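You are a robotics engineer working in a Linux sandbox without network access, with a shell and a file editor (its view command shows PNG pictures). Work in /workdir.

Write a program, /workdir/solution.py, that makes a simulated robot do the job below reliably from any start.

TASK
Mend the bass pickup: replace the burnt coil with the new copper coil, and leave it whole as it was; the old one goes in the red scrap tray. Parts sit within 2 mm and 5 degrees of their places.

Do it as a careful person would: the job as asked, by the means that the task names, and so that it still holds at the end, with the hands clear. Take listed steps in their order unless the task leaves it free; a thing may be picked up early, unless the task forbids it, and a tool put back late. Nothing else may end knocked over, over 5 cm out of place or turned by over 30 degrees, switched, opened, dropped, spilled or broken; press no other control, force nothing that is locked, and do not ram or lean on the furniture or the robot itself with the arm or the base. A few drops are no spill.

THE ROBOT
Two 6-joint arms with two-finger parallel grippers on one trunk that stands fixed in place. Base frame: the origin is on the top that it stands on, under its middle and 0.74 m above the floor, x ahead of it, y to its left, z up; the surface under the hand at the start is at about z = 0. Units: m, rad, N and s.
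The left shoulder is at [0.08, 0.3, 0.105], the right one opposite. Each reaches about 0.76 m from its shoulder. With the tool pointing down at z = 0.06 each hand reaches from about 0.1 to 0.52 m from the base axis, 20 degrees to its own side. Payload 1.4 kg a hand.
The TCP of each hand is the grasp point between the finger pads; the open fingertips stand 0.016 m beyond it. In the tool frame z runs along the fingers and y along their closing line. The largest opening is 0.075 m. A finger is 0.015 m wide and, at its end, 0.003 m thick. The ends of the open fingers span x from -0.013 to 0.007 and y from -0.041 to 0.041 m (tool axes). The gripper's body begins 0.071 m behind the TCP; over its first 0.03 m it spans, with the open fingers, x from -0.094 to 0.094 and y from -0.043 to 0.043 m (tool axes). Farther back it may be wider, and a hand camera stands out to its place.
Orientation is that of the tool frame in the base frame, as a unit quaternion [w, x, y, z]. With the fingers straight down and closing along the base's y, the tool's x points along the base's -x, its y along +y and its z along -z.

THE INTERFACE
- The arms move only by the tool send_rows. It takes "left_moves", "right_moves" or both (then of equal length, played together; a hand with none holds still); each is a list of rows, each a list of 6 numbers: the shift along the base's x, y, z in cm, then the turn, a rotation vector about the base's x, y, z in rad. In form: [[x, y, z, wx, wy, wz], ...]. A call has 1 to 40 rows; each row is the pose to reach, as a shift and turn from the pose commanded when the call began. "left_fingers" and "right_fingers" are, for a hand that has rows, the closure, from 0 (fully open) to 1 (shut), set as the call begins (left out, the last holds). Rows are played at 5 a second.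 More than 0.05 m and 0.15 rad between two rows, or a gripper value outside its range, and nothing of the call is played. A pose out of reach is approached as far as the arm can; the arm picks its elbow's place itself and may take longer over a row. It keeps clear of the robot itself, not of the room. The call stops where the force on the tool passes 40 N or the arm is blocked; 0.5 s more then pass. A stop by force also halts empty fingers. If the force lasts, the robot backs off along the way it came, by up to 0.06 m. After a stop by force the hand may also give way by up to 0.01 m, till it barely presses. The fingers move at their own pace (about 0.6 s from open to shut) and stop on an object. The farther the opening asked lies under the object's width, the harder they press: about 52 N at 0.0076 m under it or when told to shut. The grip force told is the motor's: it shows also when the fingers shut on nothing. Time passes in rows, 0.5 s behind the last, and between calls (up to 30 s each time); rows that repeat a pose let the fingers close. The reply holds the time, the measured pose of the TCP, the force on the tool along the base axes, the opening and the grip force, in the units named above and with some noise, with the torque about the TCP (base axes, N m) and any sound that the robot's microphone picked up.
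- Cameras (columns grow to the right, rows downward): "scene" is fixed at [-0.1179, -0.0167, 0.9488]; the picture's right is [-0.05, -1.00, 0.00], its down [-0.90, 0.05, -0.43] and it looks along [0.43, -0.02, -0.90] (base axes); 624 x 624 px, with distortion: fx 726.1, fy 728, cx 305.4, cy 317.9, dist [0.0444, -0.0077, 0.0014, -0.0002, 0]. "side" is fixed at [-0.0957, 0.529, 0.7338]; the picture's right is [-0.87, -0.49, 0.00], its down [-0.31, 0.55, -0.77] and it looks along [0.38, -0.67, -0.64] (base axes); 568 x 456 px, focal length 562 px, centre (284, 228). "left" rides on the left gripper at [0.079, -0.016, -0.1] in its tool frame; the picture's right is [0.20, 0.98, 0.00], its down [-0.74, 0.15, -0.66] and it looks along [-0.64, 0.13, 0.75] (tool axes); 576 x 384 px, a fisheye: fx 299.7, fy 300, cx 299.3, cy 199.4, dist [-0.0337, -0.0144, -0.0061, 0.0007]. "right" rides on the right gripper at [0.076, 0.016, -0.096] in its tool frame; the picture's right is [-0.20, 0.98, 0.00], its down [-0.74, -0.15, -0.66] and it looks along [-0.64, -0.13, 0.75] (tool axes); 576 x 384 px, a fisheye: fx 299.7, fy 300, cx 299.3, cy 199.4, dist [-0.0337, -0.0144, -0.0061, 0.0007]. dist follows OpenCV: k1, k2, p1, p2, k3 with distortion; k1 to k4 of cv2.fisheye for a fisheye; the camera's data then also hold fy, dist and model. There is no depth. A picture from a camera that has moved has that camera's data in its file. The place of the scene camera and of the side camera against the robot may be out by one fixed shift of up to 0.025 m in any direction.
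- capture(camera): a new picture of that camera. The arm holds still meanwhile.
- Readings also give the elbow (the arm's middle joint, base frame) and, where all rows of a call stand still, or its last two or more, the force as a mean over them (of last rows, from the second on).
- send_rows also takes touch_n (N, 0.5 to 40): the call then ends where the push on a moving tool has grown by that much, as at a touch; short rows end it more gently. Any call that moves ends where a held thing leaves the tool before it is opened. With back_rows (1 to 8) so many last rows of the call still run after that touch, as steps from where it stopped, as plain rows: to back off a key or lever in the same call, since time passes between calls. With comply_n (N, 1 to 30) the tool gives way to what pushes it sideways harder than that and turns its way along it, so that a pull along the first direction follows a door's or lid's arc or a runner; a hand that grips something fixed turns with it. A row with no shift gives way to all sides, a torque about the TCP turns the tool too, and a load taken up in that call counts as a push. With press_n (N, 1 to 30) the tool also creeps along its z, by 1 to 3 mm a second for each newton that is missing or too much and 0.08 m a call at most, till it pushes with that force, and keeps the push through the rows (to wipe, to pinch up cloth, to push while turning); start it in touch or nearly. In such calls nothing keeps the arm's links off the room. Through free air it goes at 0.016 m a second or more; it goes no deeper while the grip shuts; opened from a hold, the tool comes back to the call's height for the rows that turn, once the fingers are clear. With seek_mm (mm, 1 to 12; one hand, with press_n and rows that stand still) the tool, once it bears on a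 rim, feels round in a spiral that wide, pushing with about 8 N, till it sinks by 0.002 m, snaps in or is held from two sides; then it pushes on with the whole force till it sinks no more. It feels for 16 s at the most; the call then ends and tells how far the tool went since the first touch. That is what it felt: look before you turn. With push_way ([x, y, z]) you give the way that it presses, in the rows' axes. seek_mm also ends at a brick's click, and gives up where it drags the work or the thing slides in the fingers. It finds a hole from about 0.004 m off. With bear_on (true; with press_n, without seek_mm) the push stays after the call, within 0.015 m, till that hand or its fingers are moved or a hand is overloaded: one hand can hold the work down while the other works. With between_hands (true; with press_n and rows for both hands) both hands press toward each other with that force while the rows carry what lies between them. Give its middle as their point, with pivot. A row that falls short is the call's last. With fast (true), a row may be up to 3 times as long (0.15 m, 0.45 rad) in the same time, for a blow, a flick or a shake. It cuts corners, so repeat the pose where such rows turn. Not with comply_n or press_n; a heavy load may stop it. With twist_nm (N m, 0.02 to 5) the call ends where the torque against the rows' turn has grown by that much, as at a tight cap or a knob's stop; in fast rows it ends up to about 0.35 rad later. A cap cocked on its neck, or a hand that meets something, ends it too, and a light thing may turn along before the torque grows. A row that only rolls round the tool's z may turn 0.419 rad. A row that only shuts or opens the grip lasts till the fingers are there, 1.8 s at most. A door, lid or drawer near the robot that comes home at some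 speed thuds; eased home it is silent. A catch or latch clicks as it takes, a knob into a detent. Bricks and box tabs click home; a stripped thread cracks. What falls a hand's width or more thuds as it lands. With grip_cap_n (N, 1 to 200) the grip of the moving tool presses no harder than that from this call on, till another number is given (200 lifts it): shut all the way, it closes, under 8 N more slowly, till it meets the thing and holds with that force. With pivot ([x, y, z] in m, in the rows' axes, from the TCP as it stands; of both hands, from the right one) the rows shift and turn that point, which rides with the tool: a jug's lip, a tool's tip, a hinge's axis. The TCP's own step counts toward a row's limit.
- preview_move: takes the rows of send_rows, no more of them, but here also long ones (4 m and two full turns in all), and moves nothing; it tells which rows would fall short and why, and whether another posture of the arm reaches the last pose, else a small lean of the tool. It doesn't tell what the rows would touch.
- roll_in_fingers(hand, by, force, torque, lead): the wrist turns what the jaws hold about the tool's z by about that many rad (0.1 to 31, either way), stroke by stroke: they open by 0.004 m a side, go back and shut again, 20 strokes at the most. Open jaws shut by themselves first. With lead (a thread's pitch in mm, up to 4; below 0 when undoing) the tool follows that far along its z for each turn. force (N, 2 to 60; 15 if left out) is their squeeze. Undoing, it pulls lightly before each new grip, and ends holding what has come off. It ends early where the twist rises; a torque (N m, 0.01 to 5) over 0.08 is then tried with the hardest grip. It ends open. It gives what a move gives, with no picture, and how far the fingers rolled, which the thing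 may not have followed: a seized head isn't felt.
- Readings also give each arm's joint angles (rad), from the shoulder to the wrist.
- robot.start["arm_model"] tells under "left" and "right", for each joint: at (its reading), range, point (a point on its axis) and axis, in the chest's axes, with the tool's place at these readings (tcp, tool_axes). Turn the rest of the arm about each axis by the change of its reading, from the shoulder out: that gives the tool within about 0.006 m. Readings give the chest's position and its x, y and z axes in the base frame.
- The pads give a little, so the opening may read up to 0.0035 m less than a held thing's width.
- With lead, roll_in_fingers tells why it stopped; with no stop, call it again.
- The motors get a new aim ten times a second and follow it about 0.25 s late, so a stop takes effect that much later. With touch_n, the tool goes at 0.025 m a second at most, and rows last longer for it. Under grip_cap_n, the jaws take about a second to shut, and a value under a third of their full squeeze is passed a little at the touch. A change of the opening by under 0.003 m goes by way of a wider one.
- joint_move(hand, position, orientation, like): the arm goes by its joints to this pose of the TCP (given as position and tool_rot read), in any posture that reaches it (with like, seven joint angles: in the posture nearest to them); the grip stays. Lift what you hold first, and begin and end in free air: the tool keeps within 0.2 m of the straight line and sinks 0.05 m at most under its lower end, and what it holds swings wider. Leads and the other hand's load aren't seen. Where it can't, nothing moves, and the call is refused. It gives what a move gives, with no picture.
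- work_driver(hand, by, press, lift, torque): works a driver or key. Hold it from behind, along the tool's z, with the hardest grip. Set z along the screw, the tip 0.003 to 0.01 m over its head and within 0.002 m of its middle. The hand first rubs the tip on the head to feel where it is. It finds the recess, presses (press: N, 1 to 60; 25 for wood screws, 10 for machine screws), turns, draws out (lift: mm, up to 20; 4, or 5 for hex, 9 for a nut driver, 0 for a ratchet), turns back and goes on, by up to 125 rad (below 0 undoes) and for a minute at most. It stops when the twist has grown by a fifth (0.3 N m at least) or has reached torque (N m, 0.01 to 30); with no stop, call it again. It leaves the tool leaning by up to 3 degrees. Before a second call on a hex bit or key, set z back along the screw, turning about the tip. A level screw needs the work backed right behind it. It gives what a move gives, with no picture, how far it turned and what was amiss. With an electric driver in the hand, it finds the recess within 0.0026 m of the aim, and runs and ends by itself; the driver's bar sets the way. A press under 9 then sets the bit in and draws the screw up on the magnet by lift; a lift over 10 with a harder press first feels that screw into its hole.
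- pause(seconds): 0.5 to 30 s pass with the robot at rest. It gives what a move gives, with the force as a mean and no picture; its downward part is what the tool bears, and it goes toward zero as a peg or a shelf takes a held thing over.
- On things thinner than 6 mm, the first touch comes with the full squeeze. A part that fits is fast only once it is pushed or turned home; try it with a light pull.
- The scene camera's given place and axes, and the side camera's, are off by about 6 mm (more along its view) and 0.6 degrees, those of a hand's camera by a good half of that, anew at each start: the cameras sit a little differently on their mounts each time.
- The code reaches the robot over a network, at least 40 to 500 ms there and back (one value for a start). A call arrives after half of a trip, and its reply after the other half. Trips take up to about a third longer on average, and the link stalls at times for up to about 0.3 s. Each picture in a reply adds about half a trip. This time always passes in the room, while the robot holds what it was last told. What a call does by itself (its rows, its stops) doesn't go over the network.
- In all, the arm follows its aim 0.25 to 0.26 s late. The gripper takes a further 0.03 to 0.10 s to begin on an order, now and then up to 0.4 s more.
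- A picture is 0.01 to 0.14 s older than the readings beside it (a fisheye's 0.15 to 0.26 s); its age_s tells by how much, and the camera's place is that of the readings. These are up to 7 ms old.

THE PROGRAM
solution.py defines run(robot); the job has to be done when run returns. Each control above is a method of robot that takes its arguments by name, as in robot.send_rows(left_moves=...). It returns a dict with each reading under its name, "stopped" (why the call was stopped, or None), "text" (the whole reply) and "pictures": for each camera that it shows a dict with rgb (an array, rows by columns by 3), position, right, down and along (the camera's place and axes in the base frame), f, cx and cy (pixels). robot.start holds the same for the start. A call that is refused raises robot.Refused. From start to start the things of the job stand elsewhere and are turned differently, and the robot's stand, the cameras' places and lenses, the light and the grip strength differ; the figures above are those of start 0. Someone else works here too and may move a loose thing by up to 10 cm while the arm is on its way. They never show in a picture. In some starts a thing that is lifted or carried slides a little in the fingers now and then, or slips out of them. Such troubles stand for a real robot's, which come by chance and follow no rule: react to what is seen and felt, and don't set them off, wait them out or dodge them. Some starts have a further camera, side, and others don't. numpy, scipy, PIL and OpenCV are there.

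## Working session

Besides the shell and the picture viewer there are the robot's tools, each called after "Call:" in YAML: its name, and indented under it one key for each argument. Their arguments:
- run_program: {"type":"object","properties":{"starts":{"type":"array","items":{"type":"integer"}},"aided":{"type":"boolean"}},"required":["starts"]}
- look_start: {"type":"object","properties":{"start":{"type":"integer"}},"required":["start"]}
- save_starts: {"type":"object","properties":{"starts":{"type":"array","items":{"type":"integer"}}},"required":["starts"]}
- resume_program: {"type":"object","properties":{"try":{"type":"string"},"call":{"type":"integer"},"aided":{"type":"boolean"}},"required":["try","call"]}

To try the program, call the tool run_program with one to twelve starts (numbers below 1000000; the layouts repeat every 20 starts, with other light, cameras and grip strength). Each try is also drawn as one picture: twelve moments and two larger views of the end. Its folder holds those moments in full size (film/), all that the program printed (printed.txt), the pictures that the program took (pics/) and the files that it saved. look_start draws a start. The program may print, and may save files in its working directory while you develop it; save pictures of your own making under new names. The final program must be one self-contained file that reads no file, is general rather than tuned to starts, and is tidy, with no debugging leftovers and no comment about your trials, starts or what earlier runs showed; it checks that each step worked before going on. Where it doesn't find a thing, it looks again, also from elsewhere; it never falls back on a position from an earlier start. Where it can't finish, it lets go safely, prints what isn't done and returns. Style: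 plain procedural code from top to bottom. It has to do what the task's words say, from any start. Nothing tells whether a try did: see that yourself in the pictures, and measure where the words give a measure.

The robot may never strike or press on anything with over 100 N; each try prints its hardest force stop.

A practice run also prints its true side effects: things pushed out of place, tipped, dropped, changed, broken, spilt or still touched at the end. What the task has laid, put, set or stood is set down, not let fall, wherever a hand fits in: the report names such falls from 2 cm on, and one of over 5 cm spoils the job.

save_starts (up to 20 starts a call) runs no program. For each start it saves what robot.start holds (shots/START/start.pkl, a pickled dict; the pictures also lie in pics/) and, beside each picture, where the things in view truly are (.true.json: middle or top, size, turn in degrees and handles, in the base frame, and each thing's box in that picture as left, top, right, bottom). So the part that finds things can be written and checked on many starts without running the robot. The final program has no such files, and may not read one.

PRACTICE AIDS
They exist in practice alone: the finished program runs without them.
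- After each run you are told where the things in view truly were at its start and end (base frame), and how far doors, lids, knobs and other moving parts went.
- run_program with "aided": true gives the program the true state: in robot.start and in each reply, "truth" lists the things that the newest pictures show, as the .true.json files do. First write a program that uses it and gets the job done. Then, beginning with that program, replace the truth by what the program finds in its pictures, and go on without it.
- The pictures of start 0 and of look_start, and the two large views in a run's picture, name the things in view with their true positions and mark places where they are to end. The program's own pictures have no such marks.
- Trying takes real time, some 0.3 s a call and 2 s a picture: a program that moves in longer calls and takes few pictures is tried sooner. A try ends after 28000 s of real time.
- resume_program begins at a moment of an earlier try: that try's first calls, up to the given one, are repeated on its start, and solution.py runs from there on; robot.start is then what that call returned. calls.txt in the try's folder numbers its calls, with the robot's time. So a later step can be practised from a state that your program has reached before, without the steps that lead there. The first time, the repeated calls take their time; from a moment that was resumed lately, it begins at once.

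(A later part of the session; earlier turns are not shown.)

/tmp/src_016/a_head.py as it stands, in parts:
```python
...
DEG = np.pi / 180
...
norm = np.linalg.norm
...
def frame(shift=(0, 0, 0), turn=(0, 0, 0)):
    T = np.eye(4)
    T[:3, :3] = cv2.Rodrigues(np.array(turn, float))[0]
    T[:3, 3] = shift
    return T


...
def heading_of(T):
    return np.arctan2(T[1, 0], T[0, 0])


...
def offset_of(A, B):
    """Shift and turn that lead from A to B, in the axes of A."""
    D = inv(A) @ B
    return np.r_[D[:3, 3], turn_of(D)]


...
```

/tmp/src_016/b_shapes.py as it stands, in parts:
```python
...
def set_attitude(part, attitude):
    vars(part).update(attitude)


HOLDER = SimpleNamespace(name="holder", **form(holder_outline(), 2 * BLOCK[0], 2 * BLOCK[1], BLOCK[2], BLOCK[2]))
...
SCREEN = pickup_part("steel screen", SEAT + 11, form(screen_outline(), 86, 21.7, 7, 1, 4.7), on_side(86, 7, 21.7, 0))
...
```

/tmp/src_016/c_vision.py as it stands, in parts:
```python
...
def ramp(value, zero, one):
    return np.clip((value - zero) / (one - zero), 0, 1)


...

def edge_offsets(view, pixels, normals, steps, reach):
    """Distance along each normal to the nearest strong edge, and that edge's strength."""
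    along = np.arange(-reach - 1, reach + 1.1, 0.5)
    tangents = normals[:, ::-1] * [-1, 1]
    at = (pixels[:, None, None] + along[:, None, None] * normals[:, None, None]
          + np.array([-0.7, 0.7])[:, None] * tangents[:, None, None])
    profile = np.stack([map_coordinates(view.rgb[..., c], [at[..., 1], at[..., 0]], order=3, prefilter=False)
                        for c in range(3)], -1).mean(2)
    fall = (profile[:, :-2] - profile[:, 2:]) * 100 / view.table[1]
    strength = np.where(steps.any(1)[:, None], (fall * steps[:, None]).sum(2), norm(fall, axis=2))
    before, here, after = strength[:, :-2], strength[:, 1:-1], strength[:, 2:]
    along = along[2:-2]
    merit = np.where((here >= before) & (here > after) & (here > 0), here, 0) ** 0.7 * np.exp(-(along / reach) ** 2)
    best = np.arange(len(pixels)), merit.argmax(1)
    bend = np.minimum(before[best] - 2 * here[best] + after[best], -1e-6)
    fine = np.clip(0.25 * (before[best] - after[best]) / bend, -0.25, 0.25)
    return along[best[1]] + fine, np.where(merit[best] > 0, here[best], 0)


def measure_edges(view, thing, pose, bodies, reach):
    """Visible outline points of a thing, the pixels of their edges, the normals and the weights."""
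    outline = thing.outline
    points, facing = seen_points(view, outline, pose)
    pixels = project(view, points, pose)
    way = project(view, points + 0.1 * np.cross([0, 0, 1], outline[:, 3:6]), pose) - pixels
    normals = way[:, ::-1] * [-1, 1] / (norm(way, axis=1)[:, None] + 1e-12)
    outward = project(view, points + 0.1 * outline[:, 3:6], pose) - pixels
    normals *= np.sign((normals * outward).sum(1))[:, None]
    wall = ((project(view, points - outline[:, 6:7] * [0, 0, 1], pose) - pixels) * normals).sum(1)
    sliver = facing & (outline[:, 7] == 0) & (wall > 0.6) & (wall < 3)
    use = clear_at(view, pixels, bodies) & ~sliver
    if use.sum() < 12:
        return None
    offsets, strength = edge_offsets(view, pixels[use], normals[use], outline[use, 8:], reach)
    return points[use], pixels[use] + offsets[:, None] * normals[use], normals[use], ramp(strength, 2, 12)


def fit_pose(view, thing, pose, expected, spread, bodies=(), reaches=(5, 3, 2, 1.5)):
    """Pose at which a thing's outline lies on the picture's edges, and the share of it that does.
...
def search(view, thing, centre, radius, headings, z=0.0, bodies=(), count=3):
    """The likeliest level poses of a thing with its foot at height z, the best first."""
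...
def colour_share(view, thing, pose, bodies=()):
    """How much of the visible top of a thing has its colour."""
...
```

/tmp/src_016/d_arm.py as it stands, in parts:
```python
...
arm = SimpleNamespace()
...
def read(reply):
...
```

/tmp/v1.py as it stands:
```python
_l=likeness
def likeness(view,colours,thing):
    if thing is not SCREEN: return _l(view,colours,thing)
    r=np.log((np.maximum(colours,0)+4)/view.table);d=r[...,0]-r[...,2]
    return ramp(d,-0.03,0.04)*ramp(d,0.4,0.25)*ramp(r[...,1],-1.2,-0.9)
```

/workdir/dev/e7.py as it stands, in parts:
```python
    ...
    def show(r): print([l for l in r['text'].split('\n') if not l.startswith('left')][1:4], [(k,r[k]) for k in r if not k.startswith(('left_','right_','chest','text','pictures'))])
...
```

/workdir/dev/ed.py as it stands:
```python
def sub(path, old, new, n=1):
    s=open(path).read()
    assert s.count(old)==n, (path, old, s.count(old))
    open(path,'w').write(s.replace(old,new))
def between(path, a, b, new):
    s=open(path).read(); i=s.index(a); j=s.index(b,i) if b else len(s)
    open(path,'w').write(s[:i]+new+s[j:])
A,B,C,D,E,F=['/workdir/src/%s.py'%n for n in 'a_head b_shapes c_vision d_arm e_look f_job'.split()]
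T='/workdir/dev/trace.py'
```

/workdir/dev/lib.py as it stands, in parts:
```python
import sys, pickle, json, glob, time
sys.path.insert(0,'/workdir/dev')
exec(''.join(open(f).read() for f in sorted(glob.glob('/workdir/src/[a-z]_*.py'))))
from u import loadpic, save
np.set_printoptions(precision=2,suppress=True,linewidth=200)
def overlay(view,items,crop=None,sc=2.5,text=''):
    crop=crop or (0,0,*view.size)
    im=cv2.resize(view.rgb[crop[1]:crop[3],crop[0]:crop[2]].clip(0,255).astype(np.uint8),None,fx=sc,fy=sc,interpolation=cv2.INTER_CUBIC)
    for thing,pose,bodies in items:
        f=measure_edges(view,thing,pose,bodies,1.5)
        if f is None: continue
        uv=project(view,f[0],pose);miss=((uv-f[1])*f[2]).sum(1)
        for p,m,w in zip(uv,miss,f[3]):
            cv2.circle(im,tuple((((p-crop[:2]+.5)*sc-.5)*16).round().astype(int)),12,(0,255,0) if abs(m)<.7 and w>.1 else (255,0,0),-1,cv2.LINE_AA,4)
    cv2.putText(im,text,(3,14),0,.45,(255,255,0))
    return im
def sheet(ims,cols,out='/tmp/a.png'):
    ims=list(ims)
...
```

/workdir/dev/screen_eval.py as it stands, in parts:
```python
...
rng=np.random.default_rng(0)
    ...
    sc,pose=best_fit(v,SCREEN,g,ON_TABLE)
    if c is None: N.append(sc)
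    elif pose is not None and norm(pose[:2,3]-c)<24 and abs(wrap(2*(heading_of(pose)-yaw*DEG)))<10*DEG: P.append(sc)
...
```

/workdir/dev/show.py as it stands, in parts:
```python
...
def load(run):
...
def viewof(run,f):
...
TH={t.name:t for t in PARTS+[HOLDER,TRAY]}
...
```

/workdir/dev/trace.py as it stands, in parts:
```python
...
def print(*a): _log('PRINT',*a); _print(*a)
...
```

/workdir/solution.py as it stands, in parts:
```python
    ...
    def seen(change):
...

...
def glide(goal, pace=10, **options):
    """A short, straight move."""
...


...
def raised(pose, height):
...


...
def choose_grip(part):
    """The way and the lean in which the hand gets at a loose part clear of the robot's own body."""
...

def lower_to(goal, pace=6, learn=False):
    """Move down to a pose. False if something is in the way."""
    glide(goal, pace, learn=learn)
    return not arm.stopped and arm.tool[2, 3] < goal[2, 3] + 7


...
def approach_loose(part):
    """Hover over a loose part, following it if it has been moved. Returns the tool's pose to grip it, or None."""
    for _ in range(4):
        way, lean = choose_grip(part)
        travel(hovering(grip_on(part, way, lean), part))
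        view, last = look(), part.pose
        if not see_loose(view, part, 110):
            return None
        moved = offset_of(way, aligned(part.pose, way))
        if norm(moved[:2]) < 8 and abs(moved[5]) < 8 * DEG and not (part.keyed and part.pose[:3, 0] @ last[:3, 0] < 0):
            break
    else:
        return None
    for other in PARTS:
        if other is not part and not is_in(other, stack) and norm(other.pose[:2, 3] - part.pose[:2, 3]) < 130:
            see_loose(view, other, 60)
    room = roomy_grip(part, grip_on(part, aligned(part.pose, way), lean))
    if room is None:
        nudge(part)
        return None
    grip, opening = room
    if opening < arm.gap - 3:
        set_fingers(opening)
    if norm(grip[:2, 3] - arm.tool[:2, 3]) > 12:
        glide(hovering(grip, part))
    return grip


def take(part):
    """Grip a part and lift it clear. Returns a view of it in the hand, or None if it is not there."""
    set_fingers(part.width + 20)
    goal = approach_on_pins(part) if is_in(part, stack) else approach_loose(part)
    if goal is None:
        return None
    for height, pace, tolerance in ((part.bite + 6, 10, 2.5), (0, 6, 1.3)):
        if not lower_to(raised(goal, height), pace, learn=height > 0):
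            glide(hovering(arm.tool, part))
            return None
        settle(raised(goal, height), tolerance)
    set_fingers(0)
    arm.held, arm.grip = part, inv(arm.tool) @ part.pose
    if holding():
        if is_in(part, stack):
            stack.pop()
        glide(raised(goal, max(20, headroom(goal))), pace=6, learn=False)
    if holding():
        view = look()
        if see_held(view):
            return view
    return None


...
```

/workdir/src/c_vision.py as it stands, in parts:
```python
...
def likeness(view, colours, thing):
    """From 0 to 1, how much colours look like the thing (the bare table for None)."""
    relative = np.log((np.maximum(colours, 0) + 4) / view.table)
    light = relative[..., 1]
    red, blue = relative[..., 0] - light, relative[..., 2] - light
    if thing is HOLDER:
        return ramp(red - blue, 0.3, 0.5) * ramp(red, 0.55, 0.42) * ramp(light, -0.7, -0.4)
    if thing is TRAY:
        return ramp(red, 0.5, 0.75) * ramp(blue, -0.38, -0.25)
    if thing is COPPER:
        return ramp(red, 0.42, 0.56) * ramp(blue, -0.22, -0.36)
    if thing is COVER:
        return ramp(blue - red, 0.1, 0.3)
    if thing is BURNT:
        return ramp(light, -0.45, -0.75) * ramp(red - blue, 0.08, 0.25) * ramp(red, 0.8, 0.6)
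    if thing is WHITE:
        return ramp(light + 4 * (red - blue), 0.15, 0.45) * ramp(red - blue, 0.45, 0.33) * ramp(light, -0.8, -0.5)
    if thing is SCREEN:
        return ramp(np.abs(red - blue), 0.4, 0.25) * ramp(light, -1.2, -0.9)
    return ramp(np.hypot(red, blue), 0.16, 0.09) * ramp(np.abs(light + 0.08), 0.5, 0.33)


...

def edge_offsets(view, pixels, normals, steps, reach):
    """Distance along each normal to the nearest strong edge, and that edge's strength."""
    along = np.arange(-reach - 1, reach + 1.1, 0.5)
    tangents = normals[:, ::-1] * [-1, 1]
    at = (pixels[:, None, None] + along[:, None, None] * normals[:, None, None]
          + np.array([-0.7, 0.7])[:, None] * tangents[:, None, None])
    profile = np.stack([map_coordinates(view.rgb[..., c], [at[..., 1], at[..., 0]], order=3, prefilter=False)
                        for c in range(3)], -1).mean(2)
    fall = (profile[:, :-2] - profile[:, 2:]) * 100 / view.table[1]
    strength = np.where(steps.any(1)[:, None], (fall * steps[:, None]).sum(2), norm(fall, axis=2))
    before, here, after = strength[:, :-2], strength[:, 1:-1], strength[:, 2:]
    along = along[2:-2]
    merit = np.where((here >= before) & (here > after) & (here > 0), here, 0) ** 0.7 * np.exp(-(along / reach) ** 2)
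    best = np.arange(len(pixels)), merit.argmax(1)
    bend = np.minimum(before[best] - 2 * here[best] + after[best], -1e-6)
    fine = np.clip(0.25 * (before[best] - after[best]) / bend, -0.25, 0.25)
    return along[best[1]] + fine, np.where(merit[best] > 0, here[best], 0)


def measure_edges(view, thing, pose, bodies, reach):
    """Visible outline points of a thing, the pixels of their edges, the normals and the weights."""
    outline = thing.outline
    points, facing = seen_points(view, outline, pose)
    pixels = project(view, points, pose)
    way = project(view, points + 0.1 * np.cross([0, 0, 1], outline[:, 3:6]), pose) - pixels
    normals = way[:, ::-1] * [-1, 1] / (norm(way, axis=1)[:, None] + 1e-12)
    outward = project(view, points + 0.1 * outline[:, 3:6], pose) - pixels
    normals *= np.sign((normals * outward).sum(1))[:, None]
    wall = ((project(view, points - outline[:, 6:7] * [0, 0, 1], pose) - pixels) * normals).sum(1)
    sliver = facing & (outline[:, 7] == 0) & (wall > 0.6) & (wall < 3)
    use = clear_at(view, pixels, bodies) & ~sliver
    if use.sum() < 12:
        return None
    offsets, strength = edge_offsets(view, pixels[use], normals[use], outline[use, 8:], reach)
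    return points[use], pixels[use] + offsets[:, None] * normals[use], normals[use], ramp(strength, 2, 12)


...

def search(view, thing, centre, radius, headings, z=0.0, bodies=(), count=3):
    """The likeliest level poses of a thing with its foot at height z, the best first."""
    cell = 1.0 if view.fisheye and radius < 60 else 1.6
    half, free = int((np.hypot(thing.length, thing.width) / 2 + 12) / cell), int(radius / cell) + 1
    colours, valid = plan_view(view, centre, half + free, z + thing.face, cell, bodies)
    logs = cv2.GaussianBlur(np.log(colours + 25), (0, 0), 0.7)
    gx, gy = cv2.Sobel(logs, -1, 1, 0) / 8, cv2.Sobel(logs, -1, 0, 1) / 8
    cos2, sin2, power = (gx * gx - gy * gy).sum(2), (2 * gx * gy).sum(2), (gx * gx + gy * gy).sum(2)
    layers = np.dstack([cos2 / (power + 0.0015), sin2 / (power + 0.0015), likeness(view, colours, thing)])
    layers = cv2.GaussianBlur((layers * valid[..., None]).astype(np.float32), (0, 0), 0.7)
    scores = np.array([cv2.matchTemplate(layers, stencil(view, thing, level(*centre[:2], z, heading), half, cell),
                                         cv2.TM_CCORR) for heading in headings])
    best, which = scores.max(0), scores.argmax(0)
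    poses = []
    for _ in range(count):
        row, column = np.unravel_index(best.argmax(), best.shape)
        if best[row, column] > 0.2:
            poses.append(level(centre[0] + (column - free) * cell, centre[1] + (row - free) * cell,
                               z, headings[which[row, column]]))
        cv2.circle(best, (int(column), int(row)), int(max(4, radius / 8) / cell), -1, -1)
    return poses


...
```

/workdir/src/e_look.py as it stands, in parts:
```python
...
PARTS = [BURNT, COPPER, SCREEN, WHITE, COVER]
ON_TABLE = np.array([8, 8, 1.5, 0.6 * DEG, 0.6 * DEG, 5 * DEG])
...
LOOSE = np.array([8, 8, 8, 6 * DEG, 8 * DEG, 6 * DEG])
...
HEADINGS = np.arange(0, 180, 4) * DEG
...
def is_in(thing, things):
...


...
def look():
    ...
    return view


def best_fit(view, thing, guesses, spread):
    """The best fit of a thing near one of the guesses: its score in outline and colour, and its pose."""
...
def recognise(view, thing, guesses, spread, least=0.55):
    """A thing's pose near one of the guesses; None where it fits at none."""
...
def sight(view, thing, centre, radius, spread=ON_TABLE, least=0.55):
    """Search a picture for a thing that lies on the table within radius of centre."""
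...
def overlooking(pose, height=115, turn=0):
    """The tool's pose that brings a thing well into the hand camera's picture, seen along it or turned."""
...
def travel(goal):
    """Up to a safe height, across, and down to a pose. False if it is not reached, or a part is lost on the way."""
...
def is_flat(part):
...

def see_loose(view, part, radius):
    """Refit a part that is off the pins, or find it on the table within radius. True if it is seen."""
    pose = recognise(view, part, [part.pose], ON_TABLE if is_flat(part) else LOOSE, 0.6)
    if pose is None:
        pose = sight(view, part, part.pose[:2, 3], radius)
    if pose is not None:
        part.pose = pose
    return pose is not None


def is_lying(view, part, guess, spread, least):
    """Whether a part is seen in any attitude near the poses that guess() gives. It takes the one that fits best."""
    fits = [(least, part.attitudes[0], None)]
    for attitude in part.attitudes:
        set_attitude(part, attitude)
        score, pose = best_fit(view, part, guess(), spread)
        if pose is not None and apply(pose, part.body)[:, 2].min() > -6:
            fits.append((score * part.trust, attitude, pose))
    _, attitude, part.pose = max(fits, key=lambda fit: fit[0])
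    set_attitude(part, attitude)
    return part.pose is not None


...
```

```bash
cd /workdir && sed -i 's/norm(pose\[:2,3\]-c)<13/norm(pose[:2,3]-c)<24/' dev/screen_eval.py && cat > /tmp/v2.py <<'E'
exec(open('/tmp/v1.py').read())
import inspect,os
G=float(os.environ.get('G',1))
src=open('/workdir/src/c_vision.py').read()
a=src.index('def edge_offsets');b=src.index('def measure_edges')
exec(src[a:b].replace("norm(fall, axis=2))","np.hypot(norm(fall, axis=2), G*(fall[...,0]-fall[...,2])))"))
E
(G=0 python3 dev/screen_eval.py /tmp/v2.py > /tmp/o0 &  G=2 python3 dev/screen_eval.py /tmp/v2.py > /tmp/o2; wait); cat /tmp/o0 /tmp/o2
```

```text
pos 66 [0.4  0.41 0.43 0.43 0.43 0.43 0.44 0.44 0.45 0.46 0.48 0.57 0.59 0.6  0.6  0.61] 0.6861516744403993
neg 62 [0.36 0.36 0.36 0.37 0.37 0.38 0.38 0.39 0.4  0.41]
missed [('/013_start2', 68, 0.21), ('/013_start7', 117, 0.28), ('/013_start7', 111, 0.28), ('015_start19', 67, 0.7), ('015_start19', 117, 0.71), ('016_start38', 130, 0.27)]
pos 66 [0.54 0.54 0.55 0.57 0.57 0.58 0.58 0.58 0.59 0.62 0.62 0.63 0.64 0.65 0.66 0.67] 0.7535917200051458
neg 62 [0.36 0.36 0.37 0.38 0.39 0.4  0.4  0.41 0.42 0.43]
missed [('/013_start2', 68, 0.21), ('/013_start7', 117, 0.29), ('/013_start7', 111, 0.31), ('015_start19', 67, 0.76), ('015_start19', 117, 0.76), ('016_start38', 130, 0.3)]
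```

```bash
cd /workdir && (G=3 python3 dev/screen_eval.py /tmp/v2.py > /tmp/o0 &  G=5 python3 dev/screen_eval.py /tmp/v2.py > /tmp/o2; wait); cat /tmp/o0 /tmp/o2; cat > /tmp/s.py <<'E'
exec(open('/workdir/dev/show.py').read().split("if __name__")[0])
exec(open('/tmp/v1.py').read())
S=pickle.load(open('/tmp/screen_set.pkl','rb'));arm.held=None;ims=[]
for run,pic,v,c,yaw,tool,holder in S:
    if (run,pic) in [('/013_start2', 68),('/013_start7', 117),('015_start19', 67),('016_start38', 130)]:
        g=search(v,SCREEN,tool[:2,3]+[15,-10],110,HEADINGS,0,[]);print(run,c,yaw,[ (p[:2,3].round(),round(heading_of(p)/DEG)) for p in g])
        ims.append(overlay(v,[(SCREEN,p,[]) for p in g],(100,0,500,300),1.5,run))
sheet(ims,2)
E
python3 /tmp/s.py
```

```text
pos 66 [0.58 0.59 0.61 0.61 0.62 0.63 0.63 0.64 0.64 0.65 0.67 0.67 0.68 0.68 0.68 0.68] 0.7762439170246629
neg 62 [0.38 0.38 0.4  0.4  0.4  0.42 0.43 0.43 0.43 0.45]
missed [('/013_start2', 68, 0.22), ('/013_start7', 117, 0.31), ('/013_start7', 111, 0.32), ('015_start19', 67, 0.83), ('015_start19', 117, 0.77), ('016_start38', 130, 0.33)]
pos 66 [0.61 0.61 0.61 0.62 0.63 0.63 0.63 0.64 0.65 0.65 0.66 0.66 0.7  0.7  0.71 0.71] 0.788163295710187
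neg 62 [0.4  0.4  0.41 0.42 0.43 0.46 0.47 0.48 0.49 0.49]
missed [('/013_start2', 68, 0.24), ('/013_start7', 117, 0.34), ('/013_start7', 111, 0.33), ('015_start19', 67, 0.84), ('015_start19', 117, 0.78), ('016_start38', 130, 0.38)]
/013_start2 [ 474. -211.] -90.0 [(array([ 559., -303.]), 0), (array([ 527., -266.]), 88), (array([ 550., -205.]), 88)]
/013_start7 [ 400. -109.] -90.0 [(array([ 341., -118.]), 88), (array([ 341., -137.]), 88), (array([ 341., -100.]), 92)]
015_start19 [134. -48.] -90.0 [(array([160., -42.]), 92), (array([161., -55.]), 88), (array([166., -12.]), 84)]
016_start38 [ 357. -120.] -91.0 [(array([ 257., -129.]), 92), (array([259., -90.]), 88), (array([ 259., -109.]), 88)]
```

View /tmp/a.png

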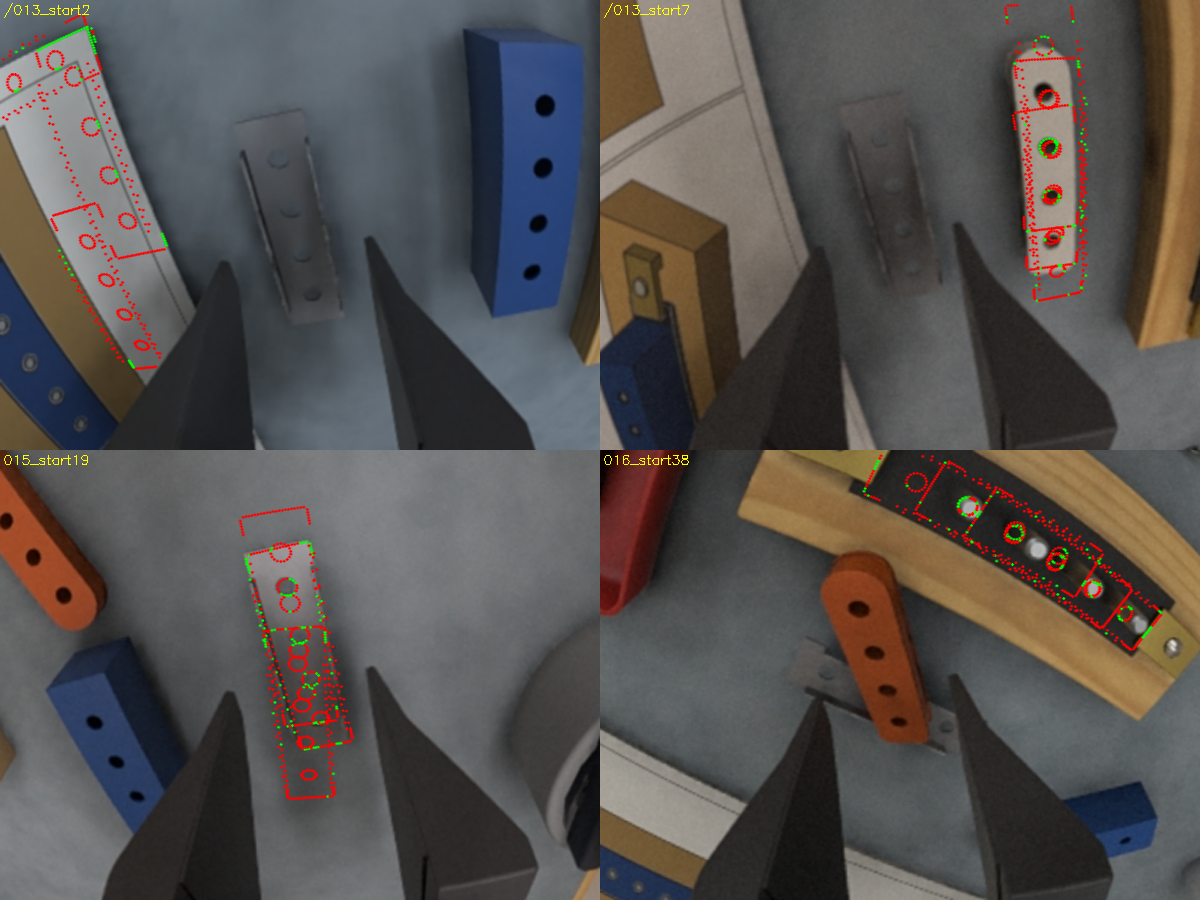

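```bash
cd /workdir && cat > /tmp/v3.py <<'E'
exec(open('/tmp/v2.py').read())
_s=search
def search(*a,**k): return _s(*a,count=int(os.environ['C']))
E
(G=3 C=6 python3 dev/screen_eval.py /tmp/v3.py > /tmp/o0 &  G=3 C=10 python3 dev/screen_eval.py /tmp/v3.py > /tmp/o2; wait); cat /tmp/o0 /tmp/o2
cat > dev/refit_cmp.py <<'E'
# compares logged fits with refits under a patch (argv[1]); prints pose change and share per thing/held
exec(open('/workdir/dev/show.py').read().split("if __name__")[0])
from collections import defaultdict
old=dict(edge_offsets=edge_offsets,likeness=likeness)
exec(open(sys.argv[1]).read())
new=dict(edge_offsets=edge_offsets,likeness=likeness)
R=defaultdict(list);rng=np.random.default_rng(0)
for run in sorted(glob.glob('/workdir/runs/01[57]_*')):
    F=[f for f in load(run) if f['pose'] is not None and f['pic'][1]=='right' and not f['toppled'] and f['pic'][0]>20]
    for i in rng.permutation(len(F))[:30]:
        f=F[i];v=viewof(run,f);t=TH[f['thing']]
        if hasattr(t,'attitudes'): set_attitude(t,t.attitudes[0])
        out=[]
        for g in (old,new):
            globals().update(g)
            p,s=fit_pose(v,t,f['pose']@frame((0.7,0.5,0.5)),f['pose'],f['spread'],f['bodies'],(3,2,1.5));out.append((p,s,colour_share(v,t,p,f['bodies'])))
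        if out[0][1]<0.5: continue
        R[f['thing'],'held' if f['held']==f['thing'] else 'pins' if f['thing'] in f['stack'] else ''].append(np.r_[offset_of(out[0][0],out[1][0])[:3],out[0][1],out[1][1],out[0][2],out[1][2],out[1][1]*out[1][2]])
for k,r in sorted(R.items()):
    r=np.array(r);print(k,len(r),'mean',r.mean(0)[:7],'sd',r.std(0)[:3],'min',r.min(0)[3:])
E
G=3 python3 dev/refit_cmp.py /tmp/v2.py
```

```text
pos 69 [0.58 0.59 0.61 0.61 0.62 0.63 0.63 0.64 0.64 0.65 0.67 0.67 0.68 0.68 0.68 0.68] 0.7751779972343075
neg 62 [0.4  0.4  0.41 0.43 0.43 0.45 0.45 0.48 0.53 0.54]
missed [('015_start19', 67, 0.83), ('015_start19', 117, 0.77), ('016_start38', 130, 0.4)]
pos 69 [0.58 0.59 0.61 0.61 0.62 0.63 0.63 0.64 0.64 0.65 0.67 0.67 0.68 0.68 0.68 0.68] 0.7751779972343075
neg 62 [0.4  0.4  0.41 0.43 0.43 0.45 0.45 0.48 0.53 0.54]
missed [('015_start19', 67, 0.83), ('015_start19', 117, 0.77), ('016_start38', 130, 0.42)]
('burnt coil', '') 5 mean [0.05 0.04 0.02 0.71 0.7  0.99 1.  ] sd [0.09 0.09 0.31] min [0.52 0.53 0.98 0.98 0.53]
('burnt coil', 'held') 13 mean [-0.01 -0.01  0.03  0.7   0.68  0.99  0.99] sd [0.14 0.07 0.19] min [0.63 0.6  0.96 0.96 0.59]
('burnt coil', 'pins') 4 mean [-0.06  0.05  0.19  0.71  0.74  0.99  0.99] sd [0.1  0.04 0.39] min [0.66 0.67 0.98 0.98 0.66]
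('copper coil', '') 25 mean [ 0.08 -0.02  0.06  0.78  0.73  1.    1.  ] sd [0.39 0.08 0.4 ] min [0.53 0.53 0.97 0.97 0.53]
('copper coil', 'held') 25 mean [ 0.04 -0.04  0.08  0.76  0.73  0.97  0.97] sd [0.2  0.08 0.28] min [0.53 0.55 0.85 0.84 0.48]
('copper coil', 'pins') 5 mean [-0.02 -0.08 -0.15  0.78  0.77  1.    1.  ] sd [0.19 0.13 0.48] min [0.63 0.61 1.   1.   0.61]
('cover', '') 19 mean [-0.31 -0.08  0.55  0.77  0.73  0.98  0.98] sd [1.02 1.15 2.52] min [0.54 0.44 0.88 0.88 0.44]
('cover', 'held') 28 mean [ 0.02 -0.01 -0.03  0.87  0.83  1.    1.  ] sd [0.13 0.05 0.21] min [0.68 0.58 1.   1.   0.58]
('cover', 'pins') 13 mean [ 0.04 -0.01  0.04  0.91  0.89  1.    1.  ] sd [0.08 0.03 0.1 ] min [0.85 0.81 1.   1.   0.81]
('holder', '') 120 mean [-0.   -0.   -0.    0.95  0.95  0.97  0.97] sd [0. 0. 0.] min [0.63 0.63 0.65 0.65 0.49]
('scrap tray', '') 4 mean [0.01 0.01 0.42 0.94 0.97 1.   1.  ] sd [0.05 0.13 0.07] min [0.93 0.96 1.   1.   0.96]
('steel screen', '') 28 mean [-0.06  0.01  0.04  0.68  0.71  1.    0.99] sd [0.16 0.11 0.42] min [0.53 0.56 1.   0.96 0.56]
('steel screen', 'held') 38 mean [-0.01  0.01 -0.03  0.82  0.84  0.97  0.96] sd [0.13 0.05 0.2 ] min [0.68 0.68 0.79 0.7  0.48]
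('steel screen', 'pins') 11 mean [0.04 0.01 0.17 0.85 0.86 1.   0.97] sd [0.07 0.05 0.21] min [0.76 0.77 0.99 0.92 0.77]
('white coil', '') 15 mean [-0.    0.01 -0.    0.83  0.83  1.    1.  ] sd [0.03 0.03 0.04] min [0.74 0.74 1.   1.   0.74]
('white coil', 'held') 22 mean [ 0.08 -0.04  0.11  0.85  0.86  0.83  0.83] sd [0.11 0.04 0.12] min [0.62 0.65 0.68 0.68 0.58]
('white coil', 'pins') 8 mean [0.07 0.02 0.1  0.93 0.94 1.   1.  ] sd [0.04 0.02 0.04] min [0.88 0.87 1.   1.   0.87]
```

```bash
cd /workdir && python3 - <<'E'
exec(open('dev/ed.py').read())
sub(C,'''def edge_offsets(view, pixels, normals, steps, reach):
    """Distance along each normal to the nearest strong edge, and that edge's strength."""''','''def edge_offsets(view, pixels, normals, steps, reach, hue=0):
    """Distance along each normal to the nearest strong edge, and its strength; hue stresses a change of tint."""''')
sub(C,'''    strength = np.where(steps.any(1)[:, None], (fall * steps[:, None]).sum(2), norm(fall, axis=2))
''','''    contrast = np.hypot(norm(fall, axis=2), hue * (fall[..., 0] - fall[..., 2]))
    strength = np.where(steps.any(1)[:, None], (fall * steps[:, None]).sum(2), contrast)
''')
sub(C,"outline[use, 8:], reach)","outline[use, 8:], reach, 3 if thing is SCREEN else 0)")
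sub(C,"        return ramp(np.abs(red - blue), 0.4, 0.25) * ramp(light, -1.2, -0.9)","        return ramp(red - blue, -0.03, 0.04) * ramp(red - blue, 0.4, 0.25) * ramp(light, -1.2, -0.9) * ramp(light, 0.65, 0.42)")
sub(C,"bodies=(), count=3):","bodies=(), count=6):")
E
sed -i "s/    if c is None: N.append(sc)/    if c is None: N.append(sc); (sc>0.44) and print('neg',run,pic,round(sc,2),pose[:3,3])/" dev/screen_eval.py; python3 dev/screen_eval.py; grep -n "search(" src/*.py | cut -c1-170
```

```text
neg /013_start5 171 0.53 [ 288.27 -107.94    0.89]
neg 015_start16 54 0.48 [ 319.03 -154.25   -0.04]
neg 015_start17 135 0.45 [ 278.84 -111.56    0.93]
neg /015_start9 38 0.49 [ 284.77 -106.95    1.25]
neg 017_start28 97 0.45 [ 318.97 -209.62   -0.16]
pos 69 [0.58 0.59 0.61 0.61 0.62 0.63 0.63 0.64 0.64 0.65 0.67 0.67 0.68 0.68 0.68 0.68] 0.7713619452838621
neg 62 [0.4  0.4  0.41 0.43 0.43 0.45 0.45 0.48 0.49 0.53]
missed [('015_start19', 67, 0.83), ('015_start19', 117, 0.77), ('016_start38', 130, 0.36)]
src/c_vision.py:184:def search(view, thing, centre, radius, headings, z=0.0, bodies=(), count=6):
src/e_look.py:93:    return recognise(view, thing, search(view, thing, centre, radius, HEADINGS, 0, bodies_near(None)), spread, least)
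src/e_look.py:100:            for z in (0, 10, 21, 35, 50) for pose in search(view, part, centre, 90, HEADINGS, z, count=2)
src/e_look.py:217:        guesses = search(view, HOLDER, HOLDER.pose[:2, 3], 35, heading_of(HOLDER.pose) + np.arange(-9, 10, 3) * DEG, count=2)
src/e_look.py:246:        guesses = search(view, HOLDER, guess[:2, 3], 15, heading_of(guess) + np.array([-2, 0, 2]) * DEG, bodies=bodies_near(HOLDER))
src/e_look.py:310:    return (is_lying(view, part, lambda: search(view, part, centre, 110, HEADINGS), ON_TABLE, 0.58)
```

```bash
cd /workdir && cat > /tmp/leaf.py <<'E'
exec(open('/workdir/dev/show.py').read().split("if __name__")[0])
S=pickle.load(open('/tmp/screen_set.pkl','rb'));arm.held=None
R={p.name:[] for p in PARTS}
for run,pic,v,c,yaw,tool,holder in S:
    if tool[0,3]<holder[0,3]+50: continue
    HOLDER.pose=holder
    for p in PARTS:
        g=[q for q in search(v,p,holder[:2,3]+[250,0],110,HEADINGS,0,[]) if q[0,3]>holder[0,3]+185]
        sc,pose=best_fit(v,p,g,ON_TABLE);R[p.name].append(sc)
for k,r in R.items(): print(k,len(r),np.sort(r)[-6:])
E
python3 /tmp/leaf.py
```

```text
burnt coil 49 [0.2  0.2  0.24 0.24 0.26 0.33]
copper coil 49 [0 0 0 0 0 0]
steel screen 49 [0.31 0.31 0.32 0.38 0.39 0.41]
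white coil 49 [0.4  0.41 0.41 0.41 0.45 0.56]
cover 49 [0.38 0.38 0.39 0.39 0.4  0.43]
```

```bash
cd /workdir && python3 - <<'E'
exec(open('dev/ed.py').read())
between(E,'def see_loose(','def is_lying(','''def see_loose(view, part, centre):
    """Refit a part that is off the pins, or find it on the table around centre. True if it is seen."""
    pose = recognise(view, part, [part.pose], ON_TABLE if is_flat(part) else LOOSE, 0.6)
    if pose is None:
        pose = sight(view, part, centre, 110, least=0.57)
    if pose is not None:
        part.pose = pose
    return pose is not None


def see_surroundings(part):
    """From above a loose part, see where it and the other loose parts near it lie now."""
    centre = part.pose[:2, 3]
    travel(overlooking(part.pose, 95))
    view = look()
    for other in PARTS:
        if not is_in(other, stack) and norm(other.pose[:2, 3] - centre) < 180:
            see_loose(view, other, centre)


''')
sub(F,'''    for _ in range(4):
        way, lean = choose_grip(part)
''','''    for _ in range(4):
        see_surroundings(part)
        way, lean = choose_grip(part)
''')
sub(F,"if not see_loose(view, part, 110):","if not see_loose(view, part, last[:2, 3]):")
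sub(F,'''    for other in PARTS:
        if other is not part and not is_in(other, stack) and norm(other.pose[:2, 3] - part.pose[:2, 3]) < 130:
            see_loose(view, other, 60)
''','')
sub(F,'''def lower_to(goal, pace=6, learn=False):
    """Move down to a pose. False if something is in the way."""
    glide(goal, pace, learn=learn)
''','''def lower_to(goal, pace=6):
    """Move down to a pose. False if something is in the way."""
    glide(goal, pace, learn=False)
''')
sub(F,"lower_to(raised(goal, height), pace, learn=height > 0)","lower_to(raised(goal, height), pace)")
E
grep -n "def see_loose" -A26 src/e_look.py | head -40; python3 dev/build.py dev/trace.py && python3 -c "import ast;ast.parse(open('solution.py').read())"
```

```text
273:def see_loose(view, part, centre):
274-    """Refit a part that is off the pins, or find it on the table around centre. True if it is seen."""
275-    pose = recognise(view, part, [part.pose], ON_TABLE if is_flat(part) else LOOSE, 0.6)
276-    if pose is None:
277-        pose = sight(view, part, centre, 110, least=0.57)
278-    if pose is not None:
279-        part.pose = pose
280-    return pose is not None
281-
282-
283-def see_surroundings(part):
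284-    """From above a loose part, see where it and the other loose parts near it lie now."""
285-    centre = part.pose[:2, 3]
286-    travel(overlooking(part.pose, 95))
287-    view = look()
288-    for other in PARTS:
289-        if not is_in(other, stack) and norm(other.pose[:2, 3] - centre) < 180:
290-            see_loose(view, other, centre)
291-
292-
293-def is_lying(view, part, guess, spread, least):
294-    """Whether a part is seen in any attitude near the poses that guess() gives. It takes the one that fits best."""
295-    fits = [(least, part.attitudes[0], None)]
296-    for attitude in part.attitudes:
297-        set_attitude(part, attitude)
298-        score, pose = best_fit(view, part, guess(), spread)
299-        if pose is not None and apply(pose, part.body)[:, 2].min() > -6:
```

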